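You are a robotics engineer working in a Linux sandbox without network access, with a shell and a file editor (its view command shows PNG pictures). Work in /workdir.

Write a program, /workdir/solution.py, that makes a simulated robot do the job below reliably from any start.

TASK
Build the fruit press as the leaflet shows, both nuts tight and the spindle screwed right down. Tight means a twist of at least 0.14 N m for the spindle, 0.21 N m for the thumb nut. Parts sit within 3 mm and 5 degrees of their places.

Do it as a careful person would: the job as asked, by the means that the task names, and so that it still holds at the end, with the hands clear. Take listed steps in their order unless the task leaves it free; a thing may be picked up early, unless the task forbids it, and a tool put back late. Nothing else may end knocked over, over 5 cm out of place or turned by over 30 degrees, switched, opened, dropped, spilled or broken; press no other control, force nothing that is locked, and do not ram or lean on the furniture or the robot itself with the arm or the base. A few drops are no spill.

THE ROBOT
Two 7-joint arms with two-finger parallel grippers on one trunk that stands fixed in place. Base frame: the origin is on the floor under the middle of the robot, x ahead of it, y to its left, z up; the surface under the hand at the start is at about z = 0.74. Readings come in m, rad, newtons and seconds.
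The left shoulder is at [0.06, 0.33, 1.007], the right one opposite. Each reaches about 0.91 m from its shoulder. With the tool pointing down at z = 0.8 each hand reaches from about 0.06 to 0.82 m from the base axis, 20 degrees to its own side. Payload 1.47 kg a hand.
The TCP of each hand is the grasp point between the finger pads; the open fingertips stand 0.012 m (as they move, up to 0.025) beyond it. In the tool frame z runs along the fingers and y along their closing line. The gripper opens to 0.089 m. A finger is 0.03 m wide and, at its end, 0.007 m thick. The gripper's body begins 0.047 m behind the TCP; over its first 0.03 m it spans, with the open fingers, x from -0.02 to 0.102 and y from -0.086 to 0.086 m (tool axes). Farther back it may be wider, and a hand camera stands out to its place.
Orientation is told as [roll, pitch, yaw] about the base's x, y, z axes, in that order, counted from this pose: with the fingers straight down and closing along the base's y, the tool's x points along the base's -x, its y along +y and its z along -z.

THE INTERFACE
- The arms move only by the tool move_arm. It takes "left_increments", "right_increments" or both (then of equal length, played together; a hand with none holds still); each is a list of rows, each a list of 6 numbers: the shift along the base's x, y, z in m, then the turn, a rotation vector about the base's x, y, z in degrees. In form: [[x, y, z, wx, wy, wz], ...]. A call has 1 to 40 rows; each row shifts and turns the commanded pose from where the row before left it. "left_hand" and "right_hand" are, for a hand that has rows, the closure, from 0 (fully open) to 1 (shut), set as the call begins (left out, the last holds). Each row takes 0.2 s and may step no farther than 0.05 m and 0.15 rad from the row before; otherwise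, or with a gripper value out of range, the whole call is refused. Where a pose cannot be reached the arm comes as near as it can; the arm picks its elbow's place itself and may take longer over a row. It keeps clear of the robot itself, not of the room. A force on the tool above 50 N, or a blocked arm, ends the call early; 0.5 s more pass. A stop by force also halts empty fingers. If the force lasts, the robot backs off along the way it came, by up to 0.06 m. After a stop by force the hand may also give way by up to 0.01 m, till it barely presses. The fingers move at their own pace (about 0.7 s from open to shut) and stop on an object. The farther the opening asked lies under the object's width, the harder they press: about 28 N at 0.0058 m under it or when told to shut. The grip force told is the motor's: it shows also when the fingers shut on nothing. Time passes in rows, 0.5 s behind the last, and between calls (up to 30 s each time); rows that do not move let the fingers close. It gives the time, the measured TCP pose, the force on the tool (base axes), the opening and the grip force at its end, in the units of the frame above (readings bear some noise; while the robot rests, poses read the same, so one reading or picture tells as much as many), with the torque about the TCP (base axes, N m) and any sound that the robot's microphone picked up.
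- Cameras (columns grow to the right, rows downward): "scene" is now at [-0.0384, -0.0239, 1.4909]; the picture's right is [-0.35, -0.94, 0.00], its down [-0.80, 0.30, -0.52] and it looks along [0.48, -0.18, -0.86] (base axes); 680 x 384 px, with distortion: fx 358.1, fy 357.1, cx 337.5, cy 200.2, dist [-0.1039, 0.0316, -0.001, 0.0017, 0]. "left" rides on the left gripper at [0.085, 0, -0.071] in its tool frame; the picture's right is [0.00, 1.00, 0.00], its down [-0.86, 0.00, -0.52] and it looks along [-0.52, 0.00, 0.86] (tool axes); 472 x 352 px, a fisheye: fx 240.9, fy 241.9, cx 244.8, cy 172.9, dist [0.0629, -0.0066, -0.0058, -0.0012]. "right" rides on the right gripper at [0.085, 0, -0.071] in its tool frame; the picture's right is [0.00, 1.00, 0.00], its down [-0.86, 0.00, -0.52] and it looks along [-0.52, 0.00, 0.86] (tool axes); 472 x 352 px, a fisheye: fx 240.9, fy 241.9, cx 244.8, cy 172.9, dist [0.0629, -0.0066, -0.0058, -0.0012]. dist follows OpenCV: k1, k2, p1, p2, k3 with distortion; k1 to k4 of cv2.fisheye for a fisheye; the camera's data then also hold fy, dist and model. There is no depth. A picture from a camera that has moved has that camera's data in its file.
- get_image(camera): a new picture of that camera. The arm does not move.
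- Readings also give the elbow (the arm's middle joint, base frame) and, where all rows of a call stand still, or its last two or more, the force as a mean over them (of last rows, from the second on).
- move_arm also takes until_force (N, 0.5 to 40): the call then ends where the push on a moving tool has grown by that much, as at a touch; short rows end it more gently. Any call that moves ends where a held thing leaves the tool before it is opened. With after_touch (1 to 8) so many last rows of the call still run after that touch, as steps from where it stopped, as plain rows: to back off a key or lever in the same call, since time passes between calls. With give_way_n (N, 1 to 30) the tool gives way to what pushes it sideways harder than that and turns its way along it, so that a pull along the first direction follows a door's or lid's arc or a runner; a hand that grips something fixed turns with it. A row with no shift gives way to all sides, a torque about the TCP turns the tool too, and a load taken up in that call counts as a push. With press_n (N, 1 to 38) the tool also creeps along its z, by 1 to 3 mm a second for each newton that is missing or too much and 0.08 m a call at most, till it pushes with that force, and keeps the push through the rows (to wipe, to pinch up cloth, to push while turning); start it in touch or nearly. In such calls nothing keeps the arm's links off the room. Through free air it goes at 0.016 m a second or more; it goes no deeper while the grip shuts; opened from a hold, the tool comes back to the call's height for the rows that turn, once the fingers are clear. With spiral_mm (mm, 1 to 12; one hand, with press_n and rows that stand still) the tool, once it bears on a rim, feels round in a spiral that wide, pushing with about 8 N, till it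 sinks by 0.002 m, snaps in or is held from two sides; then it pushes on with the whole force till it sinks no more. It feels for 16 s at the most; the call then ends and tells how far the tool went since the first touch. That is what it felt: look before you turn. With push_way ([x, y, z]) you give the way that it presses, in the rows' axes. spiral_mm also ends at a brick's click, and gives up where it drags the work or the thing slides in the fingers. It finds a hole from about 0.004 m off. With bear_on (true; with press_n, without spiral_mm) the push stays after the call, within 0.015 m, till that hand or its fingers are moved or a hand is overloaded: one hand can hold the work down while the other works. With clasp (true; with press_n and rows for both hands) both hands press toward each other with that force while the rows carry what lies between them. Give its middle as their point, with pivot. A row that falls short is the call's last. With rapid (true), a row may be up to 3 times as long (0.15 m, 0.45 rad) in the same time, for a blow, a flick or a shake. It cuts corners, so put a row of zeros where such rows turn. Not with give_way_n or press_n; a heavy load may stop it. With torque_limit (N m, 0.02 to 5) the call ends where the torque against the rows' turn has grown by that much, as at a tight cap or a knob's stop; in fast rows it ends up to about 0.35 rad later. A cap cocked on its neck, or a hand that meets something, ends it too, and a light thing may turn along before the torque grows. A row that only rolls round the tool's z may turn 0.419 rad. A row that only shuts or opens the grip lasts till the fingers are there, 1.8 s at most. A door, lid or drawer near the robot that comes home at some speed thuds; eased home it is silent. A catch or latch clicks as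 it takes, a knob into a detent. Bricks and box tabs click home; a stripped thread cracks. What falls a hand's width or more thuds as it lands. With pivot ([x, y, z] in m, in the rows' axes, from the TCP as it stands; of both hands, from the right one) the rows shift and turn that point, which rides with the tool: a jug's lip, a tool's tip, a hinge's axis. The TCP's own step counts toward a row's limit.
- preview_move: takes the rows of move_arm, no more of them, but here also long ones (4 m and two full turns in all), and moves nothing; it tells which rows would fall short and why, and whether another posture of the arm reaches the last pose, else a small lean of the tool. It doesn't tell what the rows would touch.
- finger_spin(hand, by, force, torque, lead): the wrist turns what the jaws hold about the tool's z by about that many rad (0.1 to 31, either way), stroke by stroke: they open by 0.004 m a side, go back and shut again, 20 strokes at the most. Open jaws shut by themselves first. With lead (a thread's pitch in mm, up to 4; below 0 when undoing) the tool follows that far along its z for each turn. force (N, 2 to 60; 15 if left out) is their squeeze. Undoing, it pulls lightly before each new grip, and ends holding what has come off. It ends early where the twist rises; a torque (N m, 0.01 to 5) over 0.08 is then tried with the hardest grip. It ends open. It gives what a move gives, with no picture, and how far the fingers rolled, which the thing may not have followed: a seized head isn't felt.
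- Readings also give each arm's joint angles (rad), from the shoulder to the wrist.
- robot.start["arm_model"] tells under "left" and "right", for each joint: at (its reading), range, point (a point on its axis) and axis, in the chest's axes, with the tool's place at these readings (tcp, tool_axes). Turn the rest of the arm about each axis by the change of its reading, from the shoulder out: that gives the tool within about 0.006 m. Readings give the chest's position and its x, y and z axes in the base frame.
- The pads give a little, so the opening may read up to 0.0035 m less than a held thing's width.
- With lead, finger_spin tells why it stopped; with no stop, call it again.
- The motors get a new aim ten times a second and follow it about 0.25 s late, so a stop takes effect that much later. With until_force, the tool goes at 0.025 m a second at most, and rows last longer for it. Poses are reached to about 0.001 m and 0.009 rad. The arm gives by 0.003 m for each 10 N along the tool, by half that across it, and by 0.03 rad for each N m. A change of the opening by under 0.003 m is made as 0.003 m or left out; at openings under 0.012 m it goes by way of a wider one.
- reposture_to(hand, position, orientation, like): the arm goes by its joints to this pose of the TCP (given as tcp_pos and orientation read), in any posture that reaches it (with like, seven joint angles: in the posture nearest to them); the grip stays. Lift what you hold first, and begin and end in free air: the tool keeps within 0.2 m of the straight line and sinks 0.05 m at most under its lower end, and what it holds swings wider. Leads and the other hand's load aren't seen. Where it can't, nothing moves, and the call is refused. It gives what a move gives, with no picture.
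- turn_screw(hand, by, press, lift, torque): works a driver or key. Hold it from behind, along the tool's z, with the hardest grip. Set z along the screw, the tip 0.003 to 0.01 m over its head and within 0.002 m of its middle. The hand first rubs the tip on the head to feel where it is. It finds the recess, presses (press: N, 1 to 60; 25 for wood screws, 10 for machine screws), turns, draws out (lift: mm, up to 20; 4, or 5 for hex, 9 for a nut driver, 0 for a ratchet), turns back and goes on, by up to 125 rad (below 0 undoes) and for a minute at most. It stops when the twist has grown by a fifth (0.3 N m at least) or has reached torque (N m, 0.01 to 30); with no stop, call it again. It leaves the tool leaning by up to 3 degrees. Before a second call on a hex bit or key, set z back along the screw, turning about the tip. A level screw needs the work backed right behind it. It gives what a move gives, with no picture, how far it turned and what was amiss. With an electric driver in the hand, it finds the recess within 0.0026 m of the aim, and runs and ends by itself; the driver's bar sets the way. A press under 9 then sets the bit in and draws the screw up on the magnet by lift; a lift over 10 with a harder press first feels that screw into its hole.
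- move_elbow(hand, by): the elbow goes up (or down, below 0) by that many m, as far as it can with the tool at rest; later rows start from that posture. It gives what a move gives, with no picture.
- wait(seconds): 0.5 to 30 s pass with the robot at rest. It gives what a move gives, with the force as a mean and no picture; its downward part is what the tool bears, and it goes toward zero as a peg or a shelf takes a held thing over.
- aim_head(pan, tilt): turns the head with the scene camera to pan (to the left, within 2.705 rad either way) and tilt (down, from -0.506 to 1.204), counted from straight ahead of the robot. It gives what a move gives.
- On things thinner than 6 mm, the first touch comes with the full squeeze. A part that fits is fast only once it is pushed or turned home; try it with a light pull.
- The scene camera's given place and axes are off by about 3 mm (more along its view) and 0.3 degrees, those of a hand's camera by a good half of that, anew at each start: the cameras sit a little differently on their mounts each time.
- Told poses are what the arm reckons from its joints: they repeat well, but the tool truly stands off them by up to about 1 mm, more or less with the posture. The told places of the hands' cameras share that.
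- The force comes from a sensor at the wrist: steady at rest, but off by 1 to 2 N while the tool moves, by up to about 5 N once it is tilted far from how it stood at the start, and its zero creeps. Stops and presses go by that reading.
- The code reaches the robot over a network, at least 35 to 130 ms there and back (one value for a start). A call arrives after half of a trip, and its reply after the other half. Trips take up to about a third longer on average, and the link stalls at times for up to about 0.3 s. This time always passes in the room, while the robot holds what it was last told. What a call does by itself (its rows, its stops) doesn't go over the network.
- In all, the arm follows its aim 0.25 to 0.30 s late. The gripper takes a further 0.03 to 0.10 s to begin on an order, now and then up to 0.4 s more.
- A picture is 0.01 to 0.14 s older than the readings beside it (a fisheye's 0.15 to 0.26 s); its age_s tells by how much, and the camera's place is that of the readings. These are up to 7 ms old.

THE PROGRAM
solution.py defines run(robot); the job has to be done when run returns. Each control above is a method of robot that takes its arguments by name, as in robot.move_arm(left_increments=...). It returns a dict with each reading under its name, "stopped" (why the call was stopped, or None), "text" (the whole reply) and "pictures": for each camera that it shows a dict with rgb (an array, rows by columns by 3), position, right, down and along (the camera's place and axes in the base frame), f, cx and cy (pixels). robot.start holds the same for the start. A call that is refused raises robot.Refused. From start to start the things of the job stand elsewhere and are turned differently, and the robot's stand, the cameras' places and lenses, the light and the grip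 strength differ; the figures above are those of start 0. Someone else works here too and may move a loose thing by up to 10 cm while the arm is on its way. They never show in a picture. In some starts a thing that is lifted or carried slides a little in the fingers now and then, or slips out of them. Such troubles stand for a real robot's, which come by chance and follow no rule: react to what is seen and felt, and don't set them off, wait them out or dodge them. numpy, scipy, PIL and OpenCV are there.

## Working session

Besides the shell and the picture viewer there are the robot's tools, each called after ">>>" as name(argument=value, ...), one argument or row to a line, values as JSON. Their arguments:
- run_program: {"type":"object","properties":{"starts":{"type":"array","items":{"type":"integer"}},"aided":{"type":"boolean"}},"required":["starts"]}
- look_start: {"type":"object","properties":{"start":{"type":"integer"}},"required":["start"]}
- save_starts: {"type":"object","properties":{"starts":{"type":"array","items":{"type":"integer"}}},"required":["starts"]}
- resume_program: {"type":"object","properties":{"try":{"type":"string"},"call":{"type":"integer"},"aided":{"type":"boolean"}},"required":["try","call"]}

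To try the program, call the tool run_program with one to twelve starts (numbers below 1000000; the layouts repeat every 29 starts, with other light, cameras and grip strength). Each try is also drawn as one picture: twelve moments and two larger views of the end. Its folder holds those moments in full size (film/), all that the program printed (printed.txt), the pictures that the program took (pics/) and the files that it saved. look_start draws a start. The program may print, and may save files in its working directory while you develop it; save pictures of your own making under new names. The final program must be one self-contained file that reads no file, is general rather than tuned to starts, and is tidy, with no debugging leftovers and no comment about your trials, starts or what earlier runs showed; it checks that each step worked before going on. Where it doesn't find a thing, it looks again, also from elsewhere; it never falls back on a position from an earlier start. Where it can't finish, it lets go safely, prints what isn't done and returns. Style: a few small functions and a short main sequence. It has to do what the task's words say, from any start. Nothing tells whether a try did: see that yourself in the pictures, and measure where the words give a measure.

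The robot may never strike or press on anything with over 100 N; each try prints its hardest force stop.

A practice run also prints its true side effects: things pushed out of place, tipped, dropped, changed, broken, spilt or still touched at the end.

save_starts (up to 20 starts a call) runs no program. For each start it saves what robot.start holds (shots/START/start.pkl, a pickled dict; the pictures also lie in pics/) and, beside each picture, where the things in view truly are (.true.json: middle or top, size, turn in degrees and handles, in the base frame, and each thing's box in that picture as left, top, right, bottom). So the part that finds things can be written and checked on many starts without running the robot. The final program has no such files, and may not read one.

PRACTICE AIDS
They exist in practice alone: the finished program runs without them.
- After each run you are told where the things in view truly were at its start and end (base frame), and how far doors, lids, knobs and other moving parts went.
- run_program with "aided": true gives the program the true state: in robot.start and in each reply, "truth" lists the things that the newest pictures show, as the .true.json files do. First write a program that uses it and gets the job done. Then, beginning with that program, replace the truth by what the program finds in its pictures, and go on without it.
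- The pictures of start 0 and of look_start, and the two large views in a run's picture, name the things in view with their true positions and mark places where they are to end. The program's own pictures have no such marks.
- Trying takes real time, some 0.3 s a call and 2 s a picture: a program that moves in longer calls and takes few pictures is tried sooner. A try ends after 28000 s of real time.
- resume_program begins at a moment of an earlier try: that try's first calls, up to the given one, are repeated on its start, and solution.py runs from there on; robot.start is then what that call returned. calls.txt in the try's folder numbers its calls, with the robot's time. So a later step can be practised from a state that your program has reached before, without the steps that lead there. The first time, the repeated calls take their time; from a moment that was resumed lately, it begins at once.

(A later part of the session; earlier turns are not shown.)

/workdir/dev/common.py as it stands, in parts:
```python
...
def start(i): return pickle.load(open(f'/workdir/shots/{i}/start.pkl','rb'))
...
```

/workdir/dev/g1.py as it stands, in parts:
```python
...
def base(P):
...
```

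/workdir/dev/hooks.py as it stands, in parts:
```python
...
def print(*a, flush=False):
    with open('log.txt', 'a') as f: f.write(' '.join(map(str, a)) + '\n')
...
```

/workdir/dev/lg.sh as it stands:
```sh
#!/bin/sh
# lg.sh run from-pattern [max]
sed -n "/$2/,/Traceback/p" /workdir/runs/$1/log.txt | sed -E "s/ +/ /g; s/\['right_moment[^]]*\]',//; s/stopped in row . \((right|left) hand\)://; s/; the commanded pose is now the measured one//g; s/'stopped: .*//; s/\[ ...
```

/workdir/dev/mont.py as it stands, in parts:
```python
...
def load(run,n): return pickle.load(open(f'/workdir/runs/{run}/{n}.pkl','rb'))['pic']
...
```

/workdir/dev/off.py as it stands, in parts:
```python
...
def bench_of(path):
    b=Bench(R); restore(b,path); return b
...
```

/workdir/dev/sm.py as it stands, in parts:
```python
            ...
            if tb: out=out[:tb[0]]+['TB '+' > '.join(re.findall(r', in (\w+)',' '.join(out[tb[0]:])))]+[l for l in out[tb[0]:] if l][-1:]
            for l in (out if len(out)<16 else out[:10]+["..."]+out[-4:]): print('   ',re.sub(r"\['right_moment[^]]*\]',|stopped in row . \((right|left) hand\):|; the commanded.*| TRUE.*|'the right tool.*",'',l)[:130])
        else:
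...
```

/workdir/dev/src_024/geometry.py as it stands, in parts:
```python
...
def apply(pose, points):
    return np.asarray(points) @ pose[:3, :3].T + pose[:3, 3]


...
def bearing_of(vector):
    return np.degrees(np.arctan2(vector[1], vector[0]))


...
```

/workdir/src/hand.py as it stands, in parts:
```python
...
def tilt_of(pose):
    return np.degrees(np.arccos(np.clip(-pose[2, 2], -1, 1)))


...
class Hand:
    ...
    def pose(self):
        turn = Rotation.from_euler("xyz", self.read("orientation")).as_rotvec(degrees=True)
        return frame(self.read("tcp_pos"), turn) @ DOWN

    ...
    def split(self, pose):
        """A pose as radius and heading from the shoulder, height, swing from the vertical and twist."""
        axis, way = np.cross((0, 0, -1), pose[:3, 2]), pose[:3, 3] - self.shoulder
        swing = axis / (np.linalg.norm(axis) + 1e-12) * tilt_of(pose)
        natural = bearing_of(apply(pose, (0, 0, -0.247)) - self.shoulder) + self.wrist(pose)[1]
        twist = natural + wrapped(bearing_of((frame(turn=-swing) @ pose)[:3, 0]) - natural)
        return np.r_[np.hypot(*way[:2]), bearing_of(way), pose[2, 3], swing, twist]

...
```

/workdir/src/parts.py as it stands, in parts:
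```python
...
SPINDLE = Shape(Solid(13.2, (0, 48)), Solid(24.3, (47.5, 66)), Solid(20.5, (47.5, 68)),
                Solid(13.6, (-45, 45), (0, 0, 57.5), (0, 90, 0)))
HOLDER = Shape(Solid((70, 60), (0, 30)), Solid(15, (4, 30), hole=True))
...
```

```bash
cd /workdir; sed -n 423,433p runs/026_start22/trace.txt | sed 's/\[("left joints.*//' | cut -c1-330; sed -n 462,463p runs/026_start22/trace.txt | sed 's/\[("left joints.*//' | cut -c1-330
```

```text
423 714.3 move_arm {'left_increments': 13, 'rapid': False} -> [0.6452, 0.1307, 1.0932] O[-0.002, -0.005, -1.731] F[-0.4, -1.2, 0.3] M[0.18, -0.06, -0.01] w0.0119 q[0.468, 0.642, -0.3, 0.791, 0.187, 1.728, 1.665]  
424 720.6 move_arm {'left_increments': 28, 'rapid': False} -> [0.4672, -0.1364, 1.0936] O[0.001, -0.002, 1.044] F[-0.3, -1.1, 0.0] M[0.17, -0.03, -0.01] w0.0119 q[0.714, 0.656, 0.302, 0.766, -0.185, 1.74, -1.173]  
425 720.6 get_image {'camera': 'left'} -> None ONone FNone MNone wNone qNone  [('taken', '')]
426 721.7 move_arm {'left_increments': 2, 'rapid': False} -> [0.4667, -0.1011, 1.093] O[0.001, 0.0, 1.044] F[-0.3, -1.4, 0.1] M[0.21, -0.04, -0.01] w0.0119 q[0.661, 0.476, 0.243, 1.049, -0.11, 1.628, -1.227]  
427 721.7 get_image {'camera': 'left'} -> None ONone FNone MNone wNone qNone  [('taken', '')]
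428 723.0 move_arm {'left_increments': 2, 'rapid': False} -> [0.4318, -0.1316, 1.0935] O[0.001, -0.002, 1.042] F[-0.2, -1.1, 0.2] M[0.16, -0.03, -0.02] w0.0119 q[0.728, 0.482, 0.262, 1.044, -0.12, 1.634, -1.145]  
429 723.0 get_image {'camera': 'left'} -> None ONone FNone MNone wNone qNone  [('taken', '')]
430 725.7 move_arm {'left_increments': 8, 'rapid': False} -> [0.5107, -0.1881, 0.9386] O[0.004, 0.0, 1.061] F[-0.5, -1.1, -0.1] M[0.17, -0.06, -0.01] w0.0119 q[0.757, 0.911, 0.229, 0.78, -0.18, 1.468, -1.162]  
431 727.2 move_arm {'left_increments': 4, 'until_force': 4} -> [0.5124, -0.1922, 0.9238] O[0.004, 0.0, 1.053] F[-0.4, -1.3, 0.0] M[0.19, -0.07, -0.02] w0.0119 q[0.761, 0.937, 0.229, 0.778, -0.183, 1.445, -1.168]  
432 730.0 move_arm {'left_increments': 11, 'rapid': False} -> [0.4653, -0.137, 1.094] O[-0.003, -0.007, 1.061] F[-0.5, -1.4, 0.2] M[0.2, -0.06, -0.01] w0.0119 q[0.738, 0.639, 0.253, 0.789, -0.159, 1.726, -1.162]  
433 730.0 get_image {'camera': 'left'} -> None ONone FNone MNone wNone qNone  [('taken', '')]
462 764.7 move_arm {'left_increments': 9, 'rapid': False} -> [0.5041, -0.1835, 0.9588] O[0.003, -0.01, 1.052] F[-0.9, -1.3, 0.2] M[0.19, -0.12, -0.01] w0.0 q[0.735, 0.88, 0.293, 0.785, -0.234, 1.508, -1.147] stopped in row 8 (left hand): the held thing left the tool; the commanded pose is now the measured one 
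463 766.3 move_arm {'left_increments': 5, 'rapid': False} -> [0.4816, -0.1573, 1.0448] O[0.002, -0.009, 1.052] F[-0.6, -1.2, 0.5] M[0.17, -0.08, -0.01] w0.0 q[0.723, 0.737, 0.309, 0.782, -0.213, 1.651, -1.15]  
```

```bash
cd /workdir; sh dev/lg.sh 026_start25 "^ *36[0-9] .*PLAN" 24 150; sh dev/lg.sh 026_start27 "^ *29[0-9] .*PLAN" 110 140 | grep -v -E " (mouth|anchor|gripped) "
```

```text
 363 573s PLAN stave base [-47.63 -27.5 34.] r x4 z99 lean0 c1.7 tw65/-83 st0.52
 365 578s hover rack 0.61 [-0.66 -0.5 0.] [0. 0. -0.01]
 371 586s gripped 0.93 12.00 [0.6 0.3 0.3]
stave:  the held thing left the tool
 374 591s found stave 1.10+0.81 [440.94 71.22 766.41] t88 1.10+0.77 [438.58 72.97 755.29] t90
 380 624s found stave 1.14+0.62 [438.14 71.92 749.24] t90 0.91+0.60 [439.05 72.16 749.54] t89
 380 624s PLAN stave base [-47.63 -27.5 34.] r x-4 z99 lean0 c1.7 tw68/97 st0.50
 382 656s hover rack 0.62 [0.62 0.41 0.] [0. 0. -0.06]
 388 663s gripped 0.78 12.00 [0.4 -0.2 0.1]
 395 671s in hand stave 0.83 foot [0.08 0.57 -1.2] [0.9 -0.23 -0.18] TRUE [1.05 1.32 0.76] tilt 1/1.1
 398 675s anchor 0.61 [-0.28 -0.43 0.03] [0. 0. -0.08]
 401 680s mouth [-0.01 0.44 -8.14] [-0.07 0. -0.1] [0.3 0.2 -0.3]
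 403 683s touch [-0.31 0.74 2.26] [0.4 0. -0.6] 12.00
 406 685s sits stave 0.66 [-0.6 -0.21 0.17] [0.19 0.04 -0.71]
stave: there is no way to grip it
 408 719s found stave 1.14+0.74 [438.93 72.56 755.25] t90 1.05+0.71 [438.16 73.76 763.22] t83
 414 752s found stave 1.15+0.62 [439.1 72.4 749.32] t90 0.95+0.61 [439.11 72.3 749.57] t89
stave: there is no way to grip it
 418 788s found stave 1.04+0.71 [438.24 73.86 764.13] t82 1.13+0.70 [439.13 72.38 755.06] t90
 424 820s found stave 1.14+0.63 [439.34 72.46 749.36] t90 0.95+0.62 [439.29 72.39 749.61] t90
stave: there is no way to grip it
Stopped at the step 'staves': there is no way to grip it. Not done: staves, black hoop, red hoop, crossbar, first thumb nut, second thumb nut, spindle
stave: there is no way to grip it
Stopped at the step 'staves': there is no way to grip it. Not done: staves, black hoop, red hoop, crossbar, first thumb nut, second thumb nut, spindle
 294 514s PLAN stave base [-27.5 47.63 34.] r x-4 z99 lean0 c1.7 tw62/12 st0.40
 296 520s hover rack 0.65 [-0.72 -0. 0.] [0. 0. 0.14]
stave:  the held thing left the tool
 309 540s lies at stave 0.37 [1.17 -0.38 -4.18] [0.37 -1.01 -0.37]
 311 545s found stave 0.99+0.61 [478.23 -127.74 799.81] t0 0.99+0.60 [478.51 -127.37 795.] t0
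 317 576s found stave 1.00+0.73 [479.04 -128.38 799.97] t0 0.93+0.55 [478.65 -127.3 795.] t0
 317 576s PLAN stave base [-27.5 47.63 34.] l x4 z99 lean0 c1.7 tw-45/-90 st0.56
 333 633s calibrated left 0.73 [1.22 -1.49 -4.52] [-0.03 0.05 0.03] [416.1 -269.9 739.1] [0. 0. 0.02]
 335 639s hover rack 0.61 [0.57 1.3 0.] [0. 0. -0.46]
 348 655s in hand stave 0.73 foot [-0.02 0.37 -2.] [-0.18 -0.33 0.13] TRUE [1.34 -0.53 2.21] tilt 0/0.4
 358 670s touch [0.02 -0.49 -1.24] [0.1 0. 2.5] 12.20
 361 672s sits stave 0.71 [-1.03 -0.78 -0.52] [-0.48 0.83 -0.53]
 361 672s PLAN stave base [-47.63 27.5 34.] l x4 z99 lean0 c1.7 tw-47/-58 st0.53
 363 680s hover rack 0.57 [0.12 -0.46 0.] [0. 0. 0.25]
 376 695s in hand stave 0.86 foot [0.86 -0.67 -2.53] [-0.64 -0.66 -0.04] TRUE [2.52 -0.78 2.92] tilt 1/1.1
 386 710s touch [-0.15 -0.44 -2.07] [0.7 1.1 2.6] 12.20
 389 713s sits stave 0.70 [0.4 -0.22 -0.67] [-0.25 -0.02 -0.12]
 389 713s PLAN stave base [-55. 0. 34.] l x7 z98 lean-15 c2.5 tw-54/-29 st0.47
 391 721s hover rack 0.57 [-0.37 -0.51 0.] [0. 0. 0.01]
 404 736s in hand stave 0.75 foot [2.01 0.54 -4.] [-0.04 -1.04 -0.3] TRUE [-0.12 -1.37 1.22] tilt 1/1.1
 414 752s touch [0.08 0.37 -0.13] [-0.2 -0.2 3.2] 12.20
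 417 754s sits stave 0.74 [0.35 -0.08 -0.18] [0.05 -0.23 0.11]
 417 754s PLAN stave rack [-85. 36. 6.] r x-0 z80 lean-35 c5.6 tw-60/153 st0.42
 425 788s hover rack 0.59 [0.45 -1.7 0.06] [-0.47 0.59 0.06]
 438 810s in hand stave 0.62 foot [-0.05 0.03 2.64] [0.61 -0.36 0.16] TRUE [0.79 0.68 -0.65] tilt 2/1.2
 446 821s touch [0.49 -0.52 -0.89] [-1.2 -0.9 4.6] 22.00
 449 824s sits stave 0.72 [0.26 0.72 -3.25] [-0.37 -1.11 -0.36]
 449 824s PLAN stave base [-47.63 -27.5 34.] r x4 z99 lean0 c1.7 tw51/-65 st0.56
 453 833s hover rack 0.66 [-0.94 0.02 -0.] [-0. -0. 0.38]
 466 851s in hand stave 0.85 foot [2.55 1.43 -0.42] [0.27 -1.44 0.12] TRUE [-0.37 -1.54 2.18] tilt 1/1.6
 476 865s touch [0.87 -0.19 -1.06] [-0.8 1.3 4.8] 12.20
 479 868s sits stave 0.81 [0.06 0.02 0.04] [0.19 -0.26 0.42]
 479 868s PLAN stave base [-27.5 -47.63 34.] r x0 z99 lean0 c1.7 tw62/-32 st0.41
 481 875s hover rack 0.63 [0.81 2.15 0.] [0. -0. -0.84]
stave:  the held thing left the tool
 488 886s found stave 1.05+0.78 [453.78 -165.2 769.32] t92 0.99+0.65 [457.33 -163.43 749.02] t89
 494 919s found stave 0.86+0.74 [456.47 -162.61 779.22] t108 0.65+0.74 [456.64 -162.63 779.55] t108
 494 919s PLAN stave table [441.44 -640.27 746.] r x-0 z40 lean-70 c7.4 tw23/-41 st0.52
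 498 956s hover stave 0.77 [-0.19 0.04 3.81] [-1.37 0.31 -0.04]
 508 972s in hand stave 0.73 foot [-1.08 -0.09 -1.13] [-0.89 -0.2 -0.01] TRUE [0.89 -1.47 0.19] tilt 90/91.0
 515 982s touch [0.86 0.35 -0.88] [0. 0. 1.] 22.00
 518 985s sits stave 0.87 [0.36 0.02 -1.29] [0.42 0.04 0.14]
 518 985s PLAN stave rack [-85. 36. 6.] r x-0 z80 lean-55 c6.5 tw-39/149 st0.61
 522 994s hover stave 0.79 [0.38 0.04 0.31] [0.48 -0.92 0.33]
stave: stopped in row 12 (right hand): the held thing left the tool
 528 1005s found stave 1.08+0.75 [435.81 -689.42 752.45] t85 1.26+0.73 [435.77 -689.47 745.74] t89
 534 1038s found stave 1.30+0.78 [436.49 -689.57 744.35] t90 0.93+0.79 [436.5 -689.58 744.51] t90
stave: there is no way to grip it
 536 1072s found stave 1.24+0.75 [436.67 -689.59 753.22] t93 1.27+0.74 [436.42 -689.74 745.72] t91
 542 1103s found stave 1.31+0.79 [436.62 -689.63 744.53] t90 0.94+0.79 [436.62 -689.62 744.68] t90
stave: there is no way to grip it
 544 1137s found stave 1.25+0.76 [436.59 -689.82 753.35] t93 1.27+0.75 [436.43 -689.99 745.53] t91
 550 1170s found stave 1.31+0.78 [436.54 -689.7 744.18] t90 0.92+0.78 [436.55 -689.69 744.32] t90
stave: there is no way to grip it
Stopped at the step 'staves': there is no way to grip it. Not done: staves, black hoop, red hoop, crossbar, first thumb nut, second thumb nu
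stave: there is no way to grip it
Stopped at the step 'staves': there is no way to grip it. Not done: staves, black hoop, red hoop, crossbar, first thumb nut, second thumb nut, spindle
```

```bash
cd /workdir; sh dev/lg.sh 026_start26 "PLAN spindle" 90 140 | grep -v -E " (mouth|anchor|gripped) " | head -70; sh dev/lg.sh 026_start28 "PLAN spindle" 70 140 | grep -v -E " (mouth|anchor|gripped) " | head -50
```

```text
 624 1268s PLAN spindle table [614.69 -428.64 746.44] r x33 z58 lean0 c6.0 tw-59/9 st0.25
 628 1285s hover spindle 0.63 [-0.54 0.15 -0.94] [-0.78 0.7 -0.03]
 641 1303s in hand spindle 0.58 foot [-6.07 3.45 2.8] [2.37 4.21 -0.28] 
 649 1315s in hand spindle 0.57 foot [-1.09 1.86 -0.98] [1.53 0.71 -0.46] 
 657 1326s in hand spindle 0.56 foot [0.18 -0.32 0.59] [-0.3 -0.06 0.42] 
 665 1338s in hand spindle 0.55 foot [-0.31 0.68 -0.25] [0.47 -0.12 -0.19] 
 673 1349s in hand spindle 0.59 foot [-0.11 -0.22 0.12] [-0.46 0.06 -0.01] 
 681 1360s in hand spindle 0.56 foot [-0.07 -0.36 0.01] [-0.27 0. 0.37] 
spindle: it does not go in
 694 1393s lies at spindle 0.51 [-2.89 -15.36 -1.18] [0.18 4.59 -4.02]
 694 1393s PLAN spindle base [0. 0. 198.] r x0 z11 lean-64 c3.0 tw85/-81 st0.48
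 700 1405s hover spindle 0.36 [-0.6 -0.39 0.77] [0.04 0.68 -0.26]
spindle: the grip has failed
 709 1417s found spindle 0.67+0.73 [619.18 -411.36 748.69] t82 0.68+0.71 [618.99 -411.44 749.25] t83
 715 1431s found spindle 0.71+0.74 [619.08 -411.1 749.12] t85 0.69+0.71 [619.2 -411.11 748.96] t85
 715 1431s PLAN spindle table [655.48 -330.17 746.44] r x33 z58 lean0 c6.0 tw2/139 st0.41
 719 1450s hover spindle 0.60 [-0.02 -0.52 0.03] [-0.04 -1.35 -0.22]
spindle:  the arm was blocked (hand on something outside)
 722 1454s found spindle 0.73+0.76 [619.12 -411.33 749.77] t82 0.72+0.76 [619.24 -411.27 749.31] t82
 728 1468s found spindle 0.70+0.73 [619.42 -411.03 748.71] t84 0.67+0.71 [619.47 -411.07 748.76] t84
 728 1468s PLAN spindle table [655.48 -330.17 746.44] r x33 z58 lean0 c6.0 tw3/139 st0.41
 734 1488s hover spindle 0.61 [-0.87 -0.63 -1.02] [0.3 -1.39 -0.33]
spindle:  the arm was blocked (forearm on something outside)
 737 1492s found spindle 0.74+0.76 [618.99 -411.13 749.64] t82 0.73+0.74 [618.91 -411.16 749.68] t82
 743 1506s found spindle 0.72+0.74 [619.1 -411.02 748.16] t84 0.68+0.72 [619.11 -411.01 748.19] t84
 743 1506s PLAN spindle table [655.48 -330.17 746.44] r x33 z58 lean0 c6.0 tw3/139 st0.41
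 747 1525s hover spindle 0.63 [0.22 -0.27 1.29] [-0.91 0.39 -0.4]
spindle:  the arm was blocked (hand on something outside)
 751 1530s found spindle 0.70+0.74 [618.5 -411.31 750.23] t82 0.70+0.63 [621.78 -411.79 751.25] t82
 757 1544s found spindle 0.72+0.75 [619.06 -410.99 749.1] t84 0.69+0.73 [619.19 -411. 748.94] t84
 757 1544s PLAN spindle table [655.48 -330.17 746.44] r x-33 z58 lean0 c6.0 tw2/136 st0.50
 761 1562s hover spindle 0.65 [-0.84 -0.36 -0.7] [0.15 -1.51 -0.44]
 772 1580s in hand spindle 0.28 foot [-0. -0.72 0.42] [-1. 0.6 -1.46] 
 778 1586s in hand spindle 0.28 foot [-0.23 0.7 0.35] [0.08 0.37 -0.87] 
 784 1593s in hand spindle 0.28 foot [-0.02 -0.47 0.34] [-0.88 0.36 -1.1] 
 790 1599s in hand spindle 0.29 foot [0.24 -0.53 0.52] [-0.67 0.55 -1.58] 
 796 1606s in hand spindle 0.28 foot [0.32 -0.4 0.35] [-0.65 0.52 -1.44] 
 802 1612s in hand spindle 0.29 foot [0.06 0.04 0.38] [-0.56 0.53 -1.28] 
spindle: it does not go in
 813 1645s lies at spindle 0.15 [0.09 0.4 -0.78] [-0.29 0.13 0.58]
 817 1652s found spindle 0.82+0.77 [613.56 -395.22 750.61] t84 0.83+0.75 [613.55 -395.31 751.59] t85
 823 1666s found spindle 0.73+0.75 [613.68 -395.38 749.27] t85 0.71+0.72 [613.68 -395.36 749.19] t85
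 823 1666s PLAN spindle table [314.69 -228.64 746.44] r x33 z58 lean0 c5.0 tw7/-27 st0.48
 827 1694s hover spindle 0.60 [-0.47 -0.51 -0.52] [1.02 -1.68 -0.35]
 838 1708s in hand spindle 0.71 foot [-0.08 4.57 -1.12] [3.9 0.33 -1.13] 
 845 1718s touch [-0.51 -0.33 0.11] [-0.3 0.4 -1.] 13.70
 848 1721s sits spindle 0.59 [-0.82 0.04 -0.14] [-0.35 -3.96 0.18]
 848 1721s PLAN spindle table [614.69 -428.64 746.44] r x33 z58 lean0 c5.0 tw-29/7 st0.20
 854 1734s hover spindle 0.64 [-0.97 0.5 -3.73] [1.44 0.42 1.2]
spindle: stopped in row 13 (right hand): the held thing left the tool
 863 1746s found spindle 0.50+0.26 [247.34 -68.74 778.77] t2 0.41+0.26 [247.02 -168.72 778.55] t0
 869 1760s found spindle 0.22+0.50 [458.87 -184.47 745.67] t84 0.20+0.34 [200.14 -138.44 742.85] t87
 881 1781s found spindle 0.39+0.39 [838.8 165.33 777.13] t2 0.36+0.41 [840.33 189.53 778.18] t3
 883 1804s found spindle 0.43+0.28 [868.32 -0.67 777.94] t1 0.29+0.33 [864.91 184.89 749.7] t87
 889 1817s found spindle 0.41+0.37 [863.39 230.22 777.38] t2 0.27+0.34 [869.51 207.75 748.27] t89
 891 1825s found spindle 0.48+0.25 [866.56 1.48 777.74] t2 0.27+0.37 [866.85 216.36 750.23] t82
 897 1837s found spindle 0.39+0.35 [863.81 229.64 779.06] t3 0.44+0.17 [868.04 1.14 776.66] t4
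 899 1846s found spindle 0.44+0.28 [248.48 -381.47 778.05] t1 0.25+0.35 [290.03 -408.81 750.08] t86
 905 1859s found spindle 0.35+0.21 [251.67 -263.78 776.92] t6 0.23+0.28 [439.04 -418.59 740.91] t87
 917 1880s found spindle 0.30+0.25 [665.94 -892.6 777.53] t2 0.33+0.17 [237.01 181.24 778.58] t3
 919 1902s found spindle 0.20+0.32 [633.23 -934.48 777.45] t2 0.21+0.23 [564.23 -933.71 778.78] t1
 925 1915s found spindle 0.14+0.18 [827.17 -932.52 776.22] t1 0.11+0.17 [609.38 -781.02 742.19] t84
 927 1926s found spindle 0.25+0.25 [237.42 166.97 778.28] t1 0.25+0.21 [237.12 144.21 778.14] t1
 934 1937s found spindle 0.19+0.37 [198.59 110.96 739.72] t88 0.20+0.35 [198.61 89.45 739.53] t87
 936 1946s found spindle 0.40+0.27 [248.5 -376.59 778.28] t1 0.34+0.22 [248.71 -463.24 778.04] t2
 942 1959s found spindle 0.30+0.19 [252.38 -260.12 779.13] t3 0.21+0.27 [445.79 -394.99 741.94] t91
spindle: there is no way to grip it
 944 1968s found spindle 0.30+0.36 [320. -399.63 750.1] t86 0.30+0.29 [374.23 -416.27 749.88] t83
 950 1982s found spindle 0.28+0.34 [325.31 -431.7 747.16] t95 0.27+0.32 [352.68 -437.65 744.78] t88
 964 2006s found spindle 0.35+0.40 [842.84 193.07 778.59] t1 0.27+0.47 [843.63 -452.63 750.41] t86
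 610 1185s PLAN spindle table [266.47 -378.32 746.44] r x-33 z58 lean0 c6.0 tw38/5 st0.22
 614 1199s hover spindle 0.76 [-0.11 0.55 -0.9] [-0.22 -0.82 -0.12]
 627 1214s in hand spindle 0.45 foot [-0.52 2.15 -0.44] [0.25 0.09 2.05] 
 634 1226s touch [0.21 -0.02 -2.75] [-0.2 0.2 2.2] 13.70
 637 1228s sits spindle 0.63 [0.6 -0.62 -0.14] [-0.59 -3.41 -0.12]
 637 1228s PLAN spindle table [566.47 -378.32 746.44] r x-33 z58 lean0 c6.0 tw5/2 st0.14
 641 1238s hover spindle 0.64 [1.1 -0.26 -3.27] [1.33 0.03 0.74]
 652 1253s in hand spindle 0.33 foot [0.71 -2.2 -0.25] [-1.63 -0.87 -0.48] 
 658 1260s in hand spindle 0.33 foot [1.4 -1.89 -0.13] [-1.04 -0.8 -0.74] 
 664 1266s in hand spindle 0.34 foot [1.63 -2.14 -0.04] [-1.17 -0.98 -0.92] 
 670 1273s in hand spindle 0.35 foot [0.95 -2.07 -0.02] [-1.4 -0.89 -0.54] 
 676 1278s in hand spindle 0.33 foot [1.27 -0.92 -0.05] [-0.87 -0.88 -0.51] 
 682 1284s in hand spindle 0.32 foot [0.54 -0.33 0.14] [-0.56 -0.78 -0.31] 
spindle: it does not go in
 689 1306s found spindle 0.80+0.83 [358.98 -38.22 750.66] t83 0.80+0.81 [359.01 -38.17 751.03] t84
 695 1319s found spindle 0.77+0.83 [359.23 -38.23 749.43] t84 0.74+0.79 [359.24 -38.22 749.47] t84
 695 1319s PLAN spindle table [266.47 -378.32 746.44] r x33 z58 lean0 c5.0 tw2/5 st0.34
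 699 1333s hover spindle 0.68 [0.08 -0.67 0.99] [1.17 -1.7 -0.47]
 712 1349s in hand spindle 0.69 foot [1.09 -0.24 -0.72] [-0.03 -0.2 0.59] 
 719 1359s touch [0.7 -0.03 -0.08] [1. -0.1 0.1] 13.70
 722 1361s sits spindle 0.67 [1.2 -0.31 1.35] [-1.36 -2.2 -0.06]
 722 1361s PLAN spindle table [566.47 -378.32 746.44] r x33 z58 lean0 c5.0 tw5/2 st0.13
 726 1372s hover spindle 0.67 [-0.4 0.2 -3.77] [1.53 -0.69 0.56]
 738 1389s in hand spindle 0.65 foot [-0.93 -0.91 -0.57] [-1.01 -0.01 1.01] 
 742 1397s touch [0.57 0.24 -2.4] [1. -0.2 0.8] 13.70
 745 1400s sits spindle 0.65 [1.86 -0.34 -0.77] [0.29 -3.54 -0.27]
 745 1400s PLAN spindle table [266.47 -378.32 746.44] r x33 z58 lean0 c5.0 tw2/5 st0.42
 751 1411s hover spindle 0.65 [1.72 -0.39 -0.07] [-0.27 -0.33 0.08]
spindle:  the held thing left the tool
 760 1422s found spindle 0.79+0.62 [584.88 -344.03 750.74] t83 0.80+0.56 [584.56 -344.19 750.77] t84
 766 1436s found spindle 0.76+0.78 [580.61 -344.6 749.82] t85 0.73+0.69 [583.94 -344.26 749.51] t85
 766 1436s PLAN spindle base [0. 0. 198.] r x0 z11 lean-64 c3.0 tw91/-86 st0.48
 770 1450s hover spindle 0.69 [1.39 -0.35 0.04] [-0.25 -0.93 0.96]
spindle:  the held thing left the tool
 776 1461s found spindle 0.82+0.60 [585.24 -364.97 750.64] t83 0.79+0.57 [585.45 -365.05 750.6] t84
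 782 1474s found spindle 0.75+0.76 [581.52 -364.87 750.29] t85 0.74+0.67 [584.62 -365.02 750.37] t86
 782 1474s PLAN spindle base [0. 0. 198.] r x-0 z8 lean-55 c2.5 tw81/74 st0.47
 786 1487s hover spindle 0.65 [-0.29 -0.36 -0.56] [-0.18 -0.04 -0.41]
 799 1505s in hand spindle 0.83 foot [1.37 -1.06 -0.33] [0.03 0.22 0.96] 
 808 1532s felt [0.23 0.03 -1.23] [-7.9 -1.8 12.3] None  'the right tool went since the first touch: [0.0001, -0.0003, -0.0015]']
 809 1533s pulled 7.90 [-2.1 -1. 2.8]  the force on the tool changed by as much as was asked; the commanded pose now lies on the row's line,
 812 1536s sits spindle 0.86 [-0.76 0.12 -1.43] [-0.91 0.89 -0.36]
 812 1536s SAVED spindle
 820 1550s axis 0.77 [-0.01 0.2 198.33]
 825 1566s spun 4.67 -125.22 194.68 None  'fingers rolled: 4.66', 'strokes: 2']
 827 1567s sits spindle 0.81 [0.18 0.36 -1.4] [-0.69 0.11 -0.18]
 834 1587s spun 3.14 -125.35 190.88 None  'fingers rolled: 3.142', 'strokes: 2']
 836 1588s sits spindle 0.80 [0.11 0.36 0.13] [-0.77 0.07 0.19]
 843 1607s spun 3.14 -125.21 188.28 None  'fingers rolled: 3.142', 'strokes: 2']
 845 1608s sits spindle 0.79 [-0.04 0.84 1.04] [-0.67 0.24 -0.02]
```

```bash
cd /workdir; T() { sed -n "$2p" runs/$1/trace.txt | sed -E 's/\[\("(left|right) joints.*//; s/; the commanded.*//; s/move_arm //; s/_increments//; s/, .rapid.: False//' | cut -c1-${3:-300}; }; T 026_start26 642,644; T 026_start26 716,720;  T 026_start26 855,858; python - <<'EOF'
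import pickle,numpy as np
s=pickle.load(open('/workdir/shots/0/start.pkl','rb')) if __import__('os').path.exists('/workdir/shots/0/start.pkl') else pickle.load(open(__import__('glob').glob('/workdir/shots/*/start.pkl')[0],'rb'))
m=s['arm_model']['right']
print([ (j['range']) for j in (m['joints'] if 'joints' in m else m)] if not isinstance(m,dict) or 'joints' in m else m)
EOF
```

```text
642 1307.5 {'right': 11} -> [0.639, -0.3736, 0.8012] O[-0.061, 0.419, -3.1] F[-0.7, 0.2, -1.0] M[-0.01, -0.11, 0.02] w0.0137 q[-0.415, 0.456, 0.321, 2.166, -0.003, 0.14, -0.204]  
643 1308.9 {'right': 3, 'until_force': 4} -> [0.6482, -0.3748, 0.8064] O[-0.05, 0.45, -3.095] F[-1.2, 0.2, -0.8] M[-0.01, -0.16, 0.01] w0.0137 q[-0.405, 0.463, 0.312, 2.154, -0.009, 0.112, -0.204] stopped in row 3 (right hand): the arm was blocked (forearm on something outside)
644 1312.2 {'right': 13} -> [0.6389, -0.3741, 1.0087] O[-0.063, 0.415, -3.1] F[-0.7, 0.4, -0.8] M[-0.03, -0.1, 0.0] w0.0137 q[-0.497, 0.084, 0.4, 1.976, 0.14, 0.691, -0.251]  
716 1447.8 {'right': 15, 'rapid': True, 'right_hand': 0.0} -> [0.5611, -0.403, 1.0102] O[-0.002, 0.317, 2.998] F[-0.8, 0.6, 0.5] M[-0.07, -0.09, 0.02] w0.0884 q[-0.384, -0.127, 0.23, 2.155, 0.045, 0.792, -0.035]  
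717 1447.8 get_image {'camera': 'right'} -> None ONone FNone MNone wNone qNone  [('taken', '')]
718 1449.6 {'right': 5, 'rapid': True, 'right_hand': 0.6846846846846847} -> [0.6202, -0.3929, 0.8249] O[-0.085, 0.443, 2.995] F[-1.0, 0.1, 0.6] M[-0.01, -0.1, 0.03] w0.0283 q[-0.375, 0.34, 0.255, 2.265, 0.045, 0.105, -0.072]  
719 1449.6 get_image {'camera': 'right'} -> None ONone FNone MNone wNone qNone  [('taken', '')]
720 1451.3 {'right': 2} -> [0.6382, -0.3924, 0.8152] O[-0.094, 0.489, 2.988] F[-0.9, 0.1, 0.5] M[-0.01, -0.08, 0.04] w0.0283 q[-0.36, 0.41, 0.244, 2.227, 0.04, 0.028, -0.068] stopped in row 2 (right hand): the arm was blocked (hand on something outside)
855 1734.9 {'right': 2} -> [0.3382, -0.1774, 0.8023] O[-0.133, 0.164, 3.14] F[-0.4, 0.5, 0.5] M[-0.08, -0.05, 0.02] w0.0275 q[0.426, -0.262, 0.108, 2.953, 0.246, 0.246, 0.291]  
856 1736.0 {'right': 2} -> [0.3372, -0.1768, 0.8021] O[-0.133, 0.166, 3.14] F[-0.5, 0.8, 0.3] M[-0.12, -0.06, 0.01] w0.0275 q[0.428, -0.265, 0.11, 2.957, 0.246, 0.246, 0.295]  
857 1737.0 {'right': 2} -> [0.3368, -0.1777, 0.8023] O[-0.133, 0.166, 3.14] F[-0.3, 0.6, 0.3] M[-0.09, -0.04, 0.02] w0.0275 q[0.428, -0.269, 0.108, 2.958, 0.248, 0.246, 0.291]  
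858 1738.1 {'right': 2} -> [0.3377, -0.1783, 0.8024] O[-0.135, 0.166, 3.14] F[-0.2, 0.5, 0.1] M[-0.08, -0.02, 0.02] w0.0275 q[0.426, -0.265, 0.106, 2.957, 0.246, 0.248, 0.29]  
{'at': [0.43249, 0.04974, 0.15184, 1.40482, -0.00855, 1.68826, -2.55883], 'range': [[-3.05433, 3.05433], [-2.02458, 2.05949], [-3.05433, 3.05433], [-0.05236, 3.15905], [-3.05433, 3.05433], [-1.65806, 3.10669], [-3.05433, 3.05433]], 'point': [[0.06, -0.33, 0.0], [0.06, -0.33, 0.0], [0.0732, -0.3239, 0.2926], [0.117, -0.2949, 0.2901], [0.3937, -0.113, 0.4069], [0.3937, -0.113, 0.4069], [0.4571, -0.0713, 0.3099]], 'axis': [[0.0, 0.0, 1.0], [-0.4192, 0.9079, 0.0], [0.0452, 0.0209, 0.9988], [-0.5516, 0.8341, 0.0075], [0.8289, 0.5471, 0.1165], [-0.5507, 0.8347, -0.0009], [-0.0001, -0.0012, -1.0]], 'slides': [False, False, False, False, False, False, False], 'tcp': [0.4571, -0.0715, 0.1601], 'tool_axes': [[-1.0, -0.0005, 0.0001], [-0.0005, 1.0, -0.0012], [-0.0001, -0.0012, -1.0]]}
```

View /workdir/runs/026_start26/film.png

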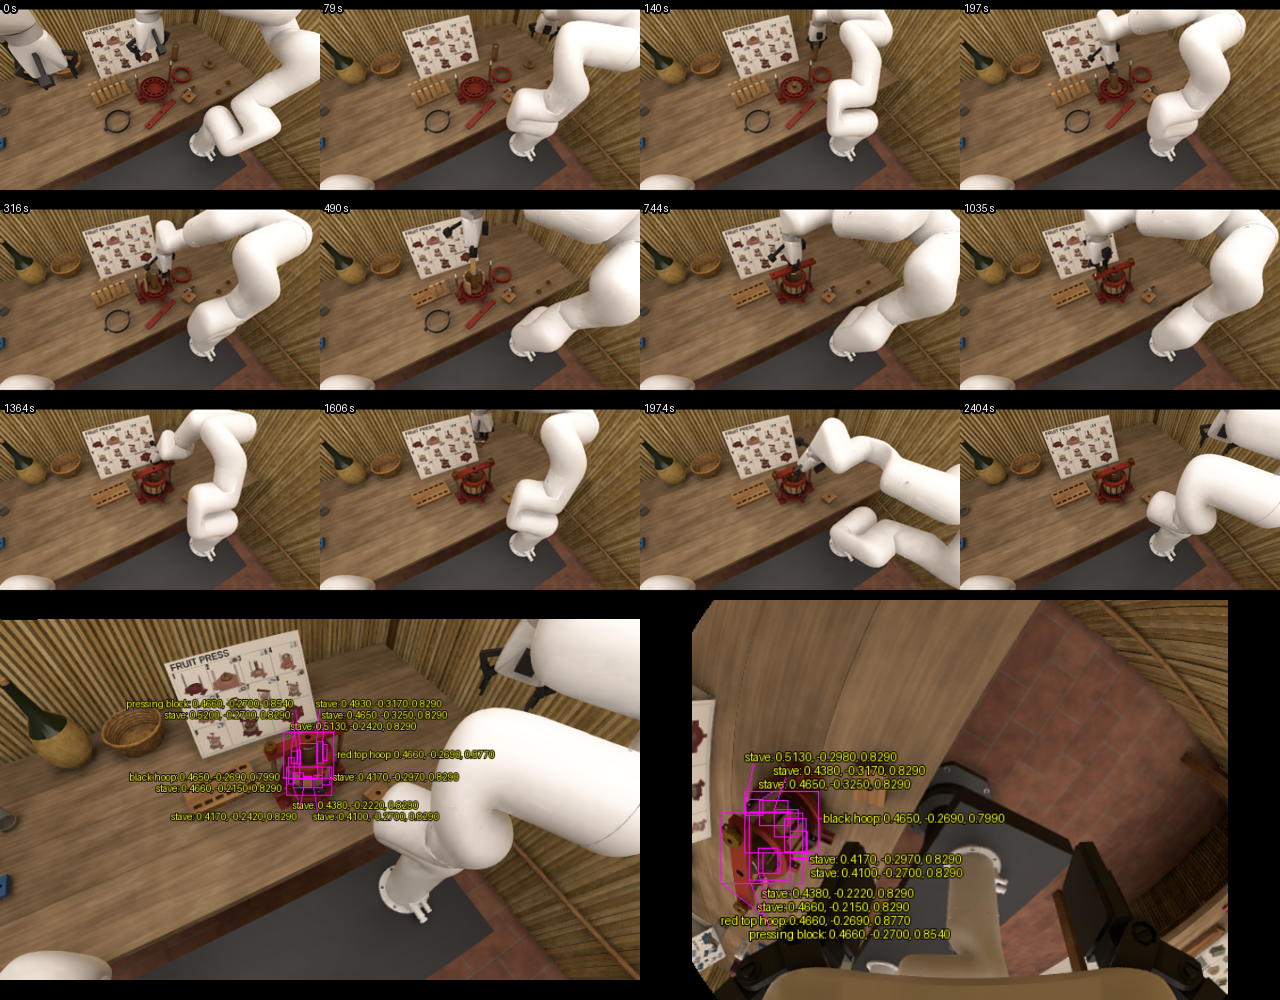

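```bash
cd /workdir; cat dev/top.py | head -30; cat > /tmp/t7.py <<'EOF'
import sys; sys.path.insert(0,'/workdir/dev')
from off import *
seen={}
for d in sorted(glob.glob('/workdir/runs/02[2-6]*/state_survey.pkl'))+glob.glob('/workdir/runs/019_start0/state_survey.pkl'):
    r=d.split('/')[-2]; seen[int(r.split('start')[1])%29]=r
for k,r in sorted(seen.items()):
    b=bench_of(r+'/state_survey.pkl'); s=b.spindle.pose
    rel=(s@b.spindle.middle-b.holder.pose)[:2,3]*1000
    print(k,r[:3],'base',b.base.pose[:2,3].round(2),'spindle',(s@b.spindle.middle)[:2,3].round(2),'tilt %.0f'%(180-tilt_of(s)),'head toward %.0f'%bearing_of(s[:3,2]),'from holder',rel.round(), 'gap %.0f'%(1000*np.linalg.norm(apply(s,SPINDLE.points)[:,None,:2]-apply(b.holder.pose,HOLDER.points)[:,:2],axis=-1).min()))
print(' '.join(seen.values()))
EOF
cd /tmp; python t7.py
```

```text
import sys; sys.path.insert(0,'/workdir/dev')
from fits import *
ims=[]
for r in sys.argv[2:]:
    s=pickle.load(open(rundir(r)+'/state_survey.pkl','rb')); base=s['poses'][1]
    ns=sorted(int(os.path.basename(f)[:-4]) for f in glob.glob(rundir(r)+'/v/*.pkl'))[:12]
    grid=table_grid((0.0,-1.2),(1.25,0.8),0.005); acc=0; tot=1e-9
    for n in ns:
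        v=getview(r,n); px=v.project(grid); way=v.pose[:3,3]-grid
        w=v.sample(px,v.clear())*(way[...,2]/np.linalg.norm(way,axis=-1))**8
        acc=acc+w[...,None]*v.sample(px,v.image); tot=tot+w
    im=np.clip(acc/tot[...,None]*1.3,0,255).astype(np.uint8)[::-1,::-1,::-1].copy()
    P=lambda x,y:(int((0.8-y)/0.005),int((1.25-x)/0.005))
    for y in (-1.0,-0.5,0,0.5): cv2.line(im,P(0,y),P(0.05,y),(255,255,0))
    cv2.line(im,P(0,base[1,3]-0.72),P(1.25,base[1,3]-0.72),(0,0,255)); cv2.circle(im,P(0.24,-0.68),3,(0,255,0),-1); cv2.circle(im,P(0.24,0.68),3,(0,255,0),-1)
    cv2.putText(im,'%s %.2f %.2f %.0f'%(r[-7:],base[0,3],base[1,3],yaw(base)),(3,14),0,0.5,(0,255,255),1); ims.append(im)
mont(ims,int(sys.argv[1]))
0 019 base [ 0.41 -0.12] spindle [ 0.26 -0.35] tilt 84 head toward -20 from holder [-79.  13.] gap 3
1 023 base [ 0.41 -0.17] spindle [ 0.26 -0.35] tilt 88 head toward 94 from holder [-45.  29.] gap 6
2 023 base [ 0.47 -0.12] spindle [ 0.34 -0.23] tilt 87 head toward 23 from holder [-12. 114.] gap 44
3 026 base [ 0.52 -0.17] spindle [ 0.36 -0.41] tilt 1 head toward 129 from holder [-0. -0.] gap 0
4 026 base [ 0.41 -0.27] spindle [ 0.3  -0.55] tilt 0 head toward 130 from holder [ -2. -51.] gap 4
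5 023 base [ 0.46 -0.12] spindle [ 0.31 -0.31] tilt 87 head toward 91 from holder [-50.  31.] gap 10
6 023 base [ 0.41 -0.27] spindle [ 0.31 -0.51] tilt 88 head toward 171 from holder [-29. -48.] gap 3
7 026 base [ 0.41 -0.12] spindle [ 0.4  -0.38] tilt 88 head toward 1 from holder [ 96. -40.] gap 31
8 026 base [ 0.51 -0.17] spindle [ 0.49 -0.36] tilt 88 head toward -131 from holder [89. 34.] gap 8
9 024 base [ 0.42 -0.12] spindle [ 0.33 -0.23] tilt 86 head toward -28 from holder [ 24. 110.] gap 21
10 024 base [ 0.47 -0.17] spindle [ 0.36 -0.29] tilt 91 head toward -134 from holder [  9. 108.] gap 20
11 024 base [ 0.47 -0.17] spindle [ 0.38 -0.33] tilt 88 head toward 117 from holder [23. 65.] gap 1
12 024 base [ 0.42 -0.17] spindle [ 0.35 -0.33] tilt 87 head toward 30 from holder [41. 68.] gap 11
13 024 base [ 0.46 -0.12] spindle [ 0.38 -0.43] tilt 85 head toward -80 from holder [ 21. -81.] gap 12
14 024 base [ 0.62 -0.17] spindle [ 0.51 -0.42] tilt 1 head toward 103 from holder [-1.  0.] gap 0
15 024 base [ 0.47 -0.22] spindle [ 0.29 -0.49] tilt 90 head toward 178 from holder [-61. -46.] gap 5
16 024 base [ 0.46 -0.27] spindle [ 0.45 -0.51] tilt 86 head toward -77 from holder [ 50. -11.] gap 1
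17 024 base [ 0.62 -0.17] spindle [ 0.52 -0.33] tilt 1 head toward -100 from holder [11. 63.] gap 15
18 024 base [ 0.52 -0.17] spindle [ 0.34 -0.47] tilt 89 head toward 39 from holder [-67. -74.] gap 20
19 024 base [ 0.46 -0.12] spindle [ 0.34 -0.31] tilt 85 head toward -40 from holder [-35.  80.] gap 4
20 024 base [ 0.42 -0.12] spindle [ 0.31 -0.32] tilt 2 head toward 139 from holder [-39.  27.] gap 0
21 026 base [ 0.42 -0.12] spindle [ 0.31 -0.44] tilt 91 head toward 46 from holder [  7. -93.] gap 5
22 026 base [ 0.57 -0.22] spindle [ 0.52 -0.41] tilt 86 head toward 83 from holder [53. 14.] gap 2
23 026 base [ 0.42 -0.22] spindle [ 0.25 -0.45] tilt 1 head toward 180 from holder [-0. -0.] gap 1
24 026 base [ 0.46 -0.12] spindle [ 0.39 -0.46] tilt 89 head toward -52 from holder [  35. -121.] gap 55
25 026 base [ 0.42 -0.17] spindle [ 0.3  -0.39] tilt 2 head toward 147 from holder [-0. -0.] gap 0
26 026 base [ 0.46 -0.27] spindle [ 0.35 -0.47] tilt 87 head toward 11 from holder [ 26. -45.] gap 1
27 026 base [ 0.42 -0.27] spindle [ 0.3  -0.48] tilt 1 head toward 137 from holder [40. 10.] gap 1
28 026 base [ 0.42 -0.22] spindle [ 0.29 -0.5 ] tilt 84 head toward 92 from holder [-45.  27.] gap 0
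023_start1 026_start3 026_start4 023_start5 026_start7 026_start8 023_start2 023_start6 024_start10 024_start11 024_start12 024_start13 024_start14 024_start15 024_start16 024_start17 024_start18 024_start19 024_start20 024_start9 026_start21 026_start22 026_start23 026_start24 026_start25 026_start26 026_start27 026_start28 019_start0
```

```bash
cd /workdir; for r in runs/02[346]*; do grep -A14 "PLAN stave table" $r/log.txt | grep -E "PLAN|sits|^stave|touch" | sed -E "s/ +/ /g; s/\[ /[/g; s/^/$(basename $r) /" | cut -c1-130; done | head -60
```

```text
024_start14  86 154s PLAN stave table [765.46 -181.74 740. ] r x-3 z80 lean-35 c5.6 tw77/45 st0.62
024_start14  108 189s touch [0.34 0.48 -1.45] [-0.8 0. 0.8] 12.00
024_start14  111 191s sits stave 0.62 [1.41 1.96 -2.35] [0.54 -0.19 -0.31]
024_start14  111 191s PLAN stave base [55. 0. 34.] r x0 z87 lean-15 c2.1 tw-61/-15 st0.62
024_start14 stave: the grip has failed
024_start14  132 227s PLAN stave base [55. 0. 34.] r x0 z87 lean-15 c2.1 tw-61/-15 st0.62
026_start27  494 919s PLAN stave table [441.44 -640.27 746. ] r x-0 z40 lean-70 c7.4 tw23/-41 st0.52
026_start27  515 982s touch [0.86 0.35 -0.88] [0. 0. 1.] 22.00
026_start27  518 985s sits stave 0.87 [0.36 0.02 -1.29] [0.42 0.04 0.14]
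026_start27  518 985s PLAN stave rack [-85. 36. 6.] r x-0 z80 lean-55 c6.5 tw-39/149 st0.61
026_start27 stave: stopped in row 12 (right hand): the held thing left the tool; the commanded pose is now the measured one
026_start27 stave: there is no way to grip it
```

```bash
cd /workdir; sh dev/lg.sh 024_start14 "^ *111 .*PLAN" 14 150;  grep -h "PLAN stave rack" runs/02[346]*/log.txt | wc -l; for r in runs/02[346]*; do grep -A9 "PLAN stave rack" $r/log.txt | grep -E "PLAN stave rack|touch|^stave" | sed -E "s/ +/ /g; s/\[ /[/g; s/^/$(basename $r) /" | cut -c1-110; done | head -50
```

```text
 111 191s PLAN stave base [55. 0. 34.] r x0 z87 lean-15 c2.1 tw-61/-15 st0.62
 113 196s hover stave 0.72 [2.03 -0.53 0.] [0. 0. 0.38]
 118 202s gripped 19.95 0.00 [-0.8 0.1 0.2]
stave: the grip has failed
 126 215s lies at stave 0.43 [-0.02 -0.22 -1.33] [-0.37 0.1 1.49]
 132 227s lies at stave 0.73 [2.14 0.42 -1.3] [-0.12 -0.21 0.04]
 132 227s PLAN stave base [55. 0. 34.] r x0 z87 lean-15 c2.1 tw-61/-15 st0.62
 134 233s hover stave 0.69 [-0.12 0.42 -0.] [0. -0. 0.34]
 136 236s gripped 13.50 0.00 [-0.7 0.1 0.9]
stave: the grip has failed
 144 250s lies at stave 0.43 [0.08 -0.36 -0.2] [-0.18 0.12 0.97]
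 150 262s lies at stave 0.74 [0.05 -0.36 -0.37] [-0.06 0.03 0.08]
 150 262s PLAN stave base [55. 0. 34.] r x0 z87 lean-15 c2.1 tw-61/-15 st0.62
 152 268s hover stave 0.75 [-0.32 -0.67 0.] [0. -0. 0.11]
<run_path>.Trouble: the stave could not be put in its place

8
026_start22  264 420s PLAN stave rack [-85. 36. 6.] l x-4 z87 lean0 c0.7 tw-86/-70 st0.60
026_start22  305 485s touch [0.05 -0.25 4.97] [-0.3 -0.5 0.3] 11.90
026_start22  329 545s PLAN stave rack [-85. 36. 6.] l x-4 z87 lean0 c0.7 tw-83/-70 st0.60
026_start22  353 610s touch [0.56 -0.1 -1.22] [-0.9 -0.4 2.7] 11.90
026_start22  533 919s PLAN stave rack [-85. 36. 6.] r x-0 z80 lean-55 c6.5 tw-40/-73 st0.63
026_start22 stave: the grip has failed
026_start22  560 988s PLAN stave rack [-85. 36. 6.] r x-0 z80 lean-45 c6.0 tw100/-64 st0.41
026_start22  586 1059s touch [0.05 0.41 12.67] [-0.1 -0.5 1. ] 22.10
026_start22  666 1193s PLAN stave rack [-85. 36. 6.] l x-0 z87 lean15 c2.1 tw-123/19 st0.55
026_start22 stave: stopped in row 11 (left hand): the held thing left the tool; the commanded pose is now the 
026_start27  417 754s PLAN stave rack [-85. 36. 6.] r x-0 z80 lean-35 c5.6 tw-60/153 st0.42
026_start27  446 821s touch [0.49 -0.52 -0.89] [-1.2 -0.9 4.6] 22.00
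026_start27  518 985s PLAN stave rack [-85. 36. 6.] r x-0 z80 lean-55 c6.5 tw-39/149 st0.61
026_start27 stave: stopped in row 12 (right hand): the held thing left the tool; the commanded pose is now the
026_start27 stave: there is no way to grip it
026_start27 stave: there is no way to grip it
026_start3  262 426s PLAN stave rack [-85. 36. 6.] r x-1 z86 lean-15 c0.9 tw33/41 st0.60
026_start3  287 460s touch [0.6 0.2 -0.47] [0. -1.5 3. ] 12.00
```

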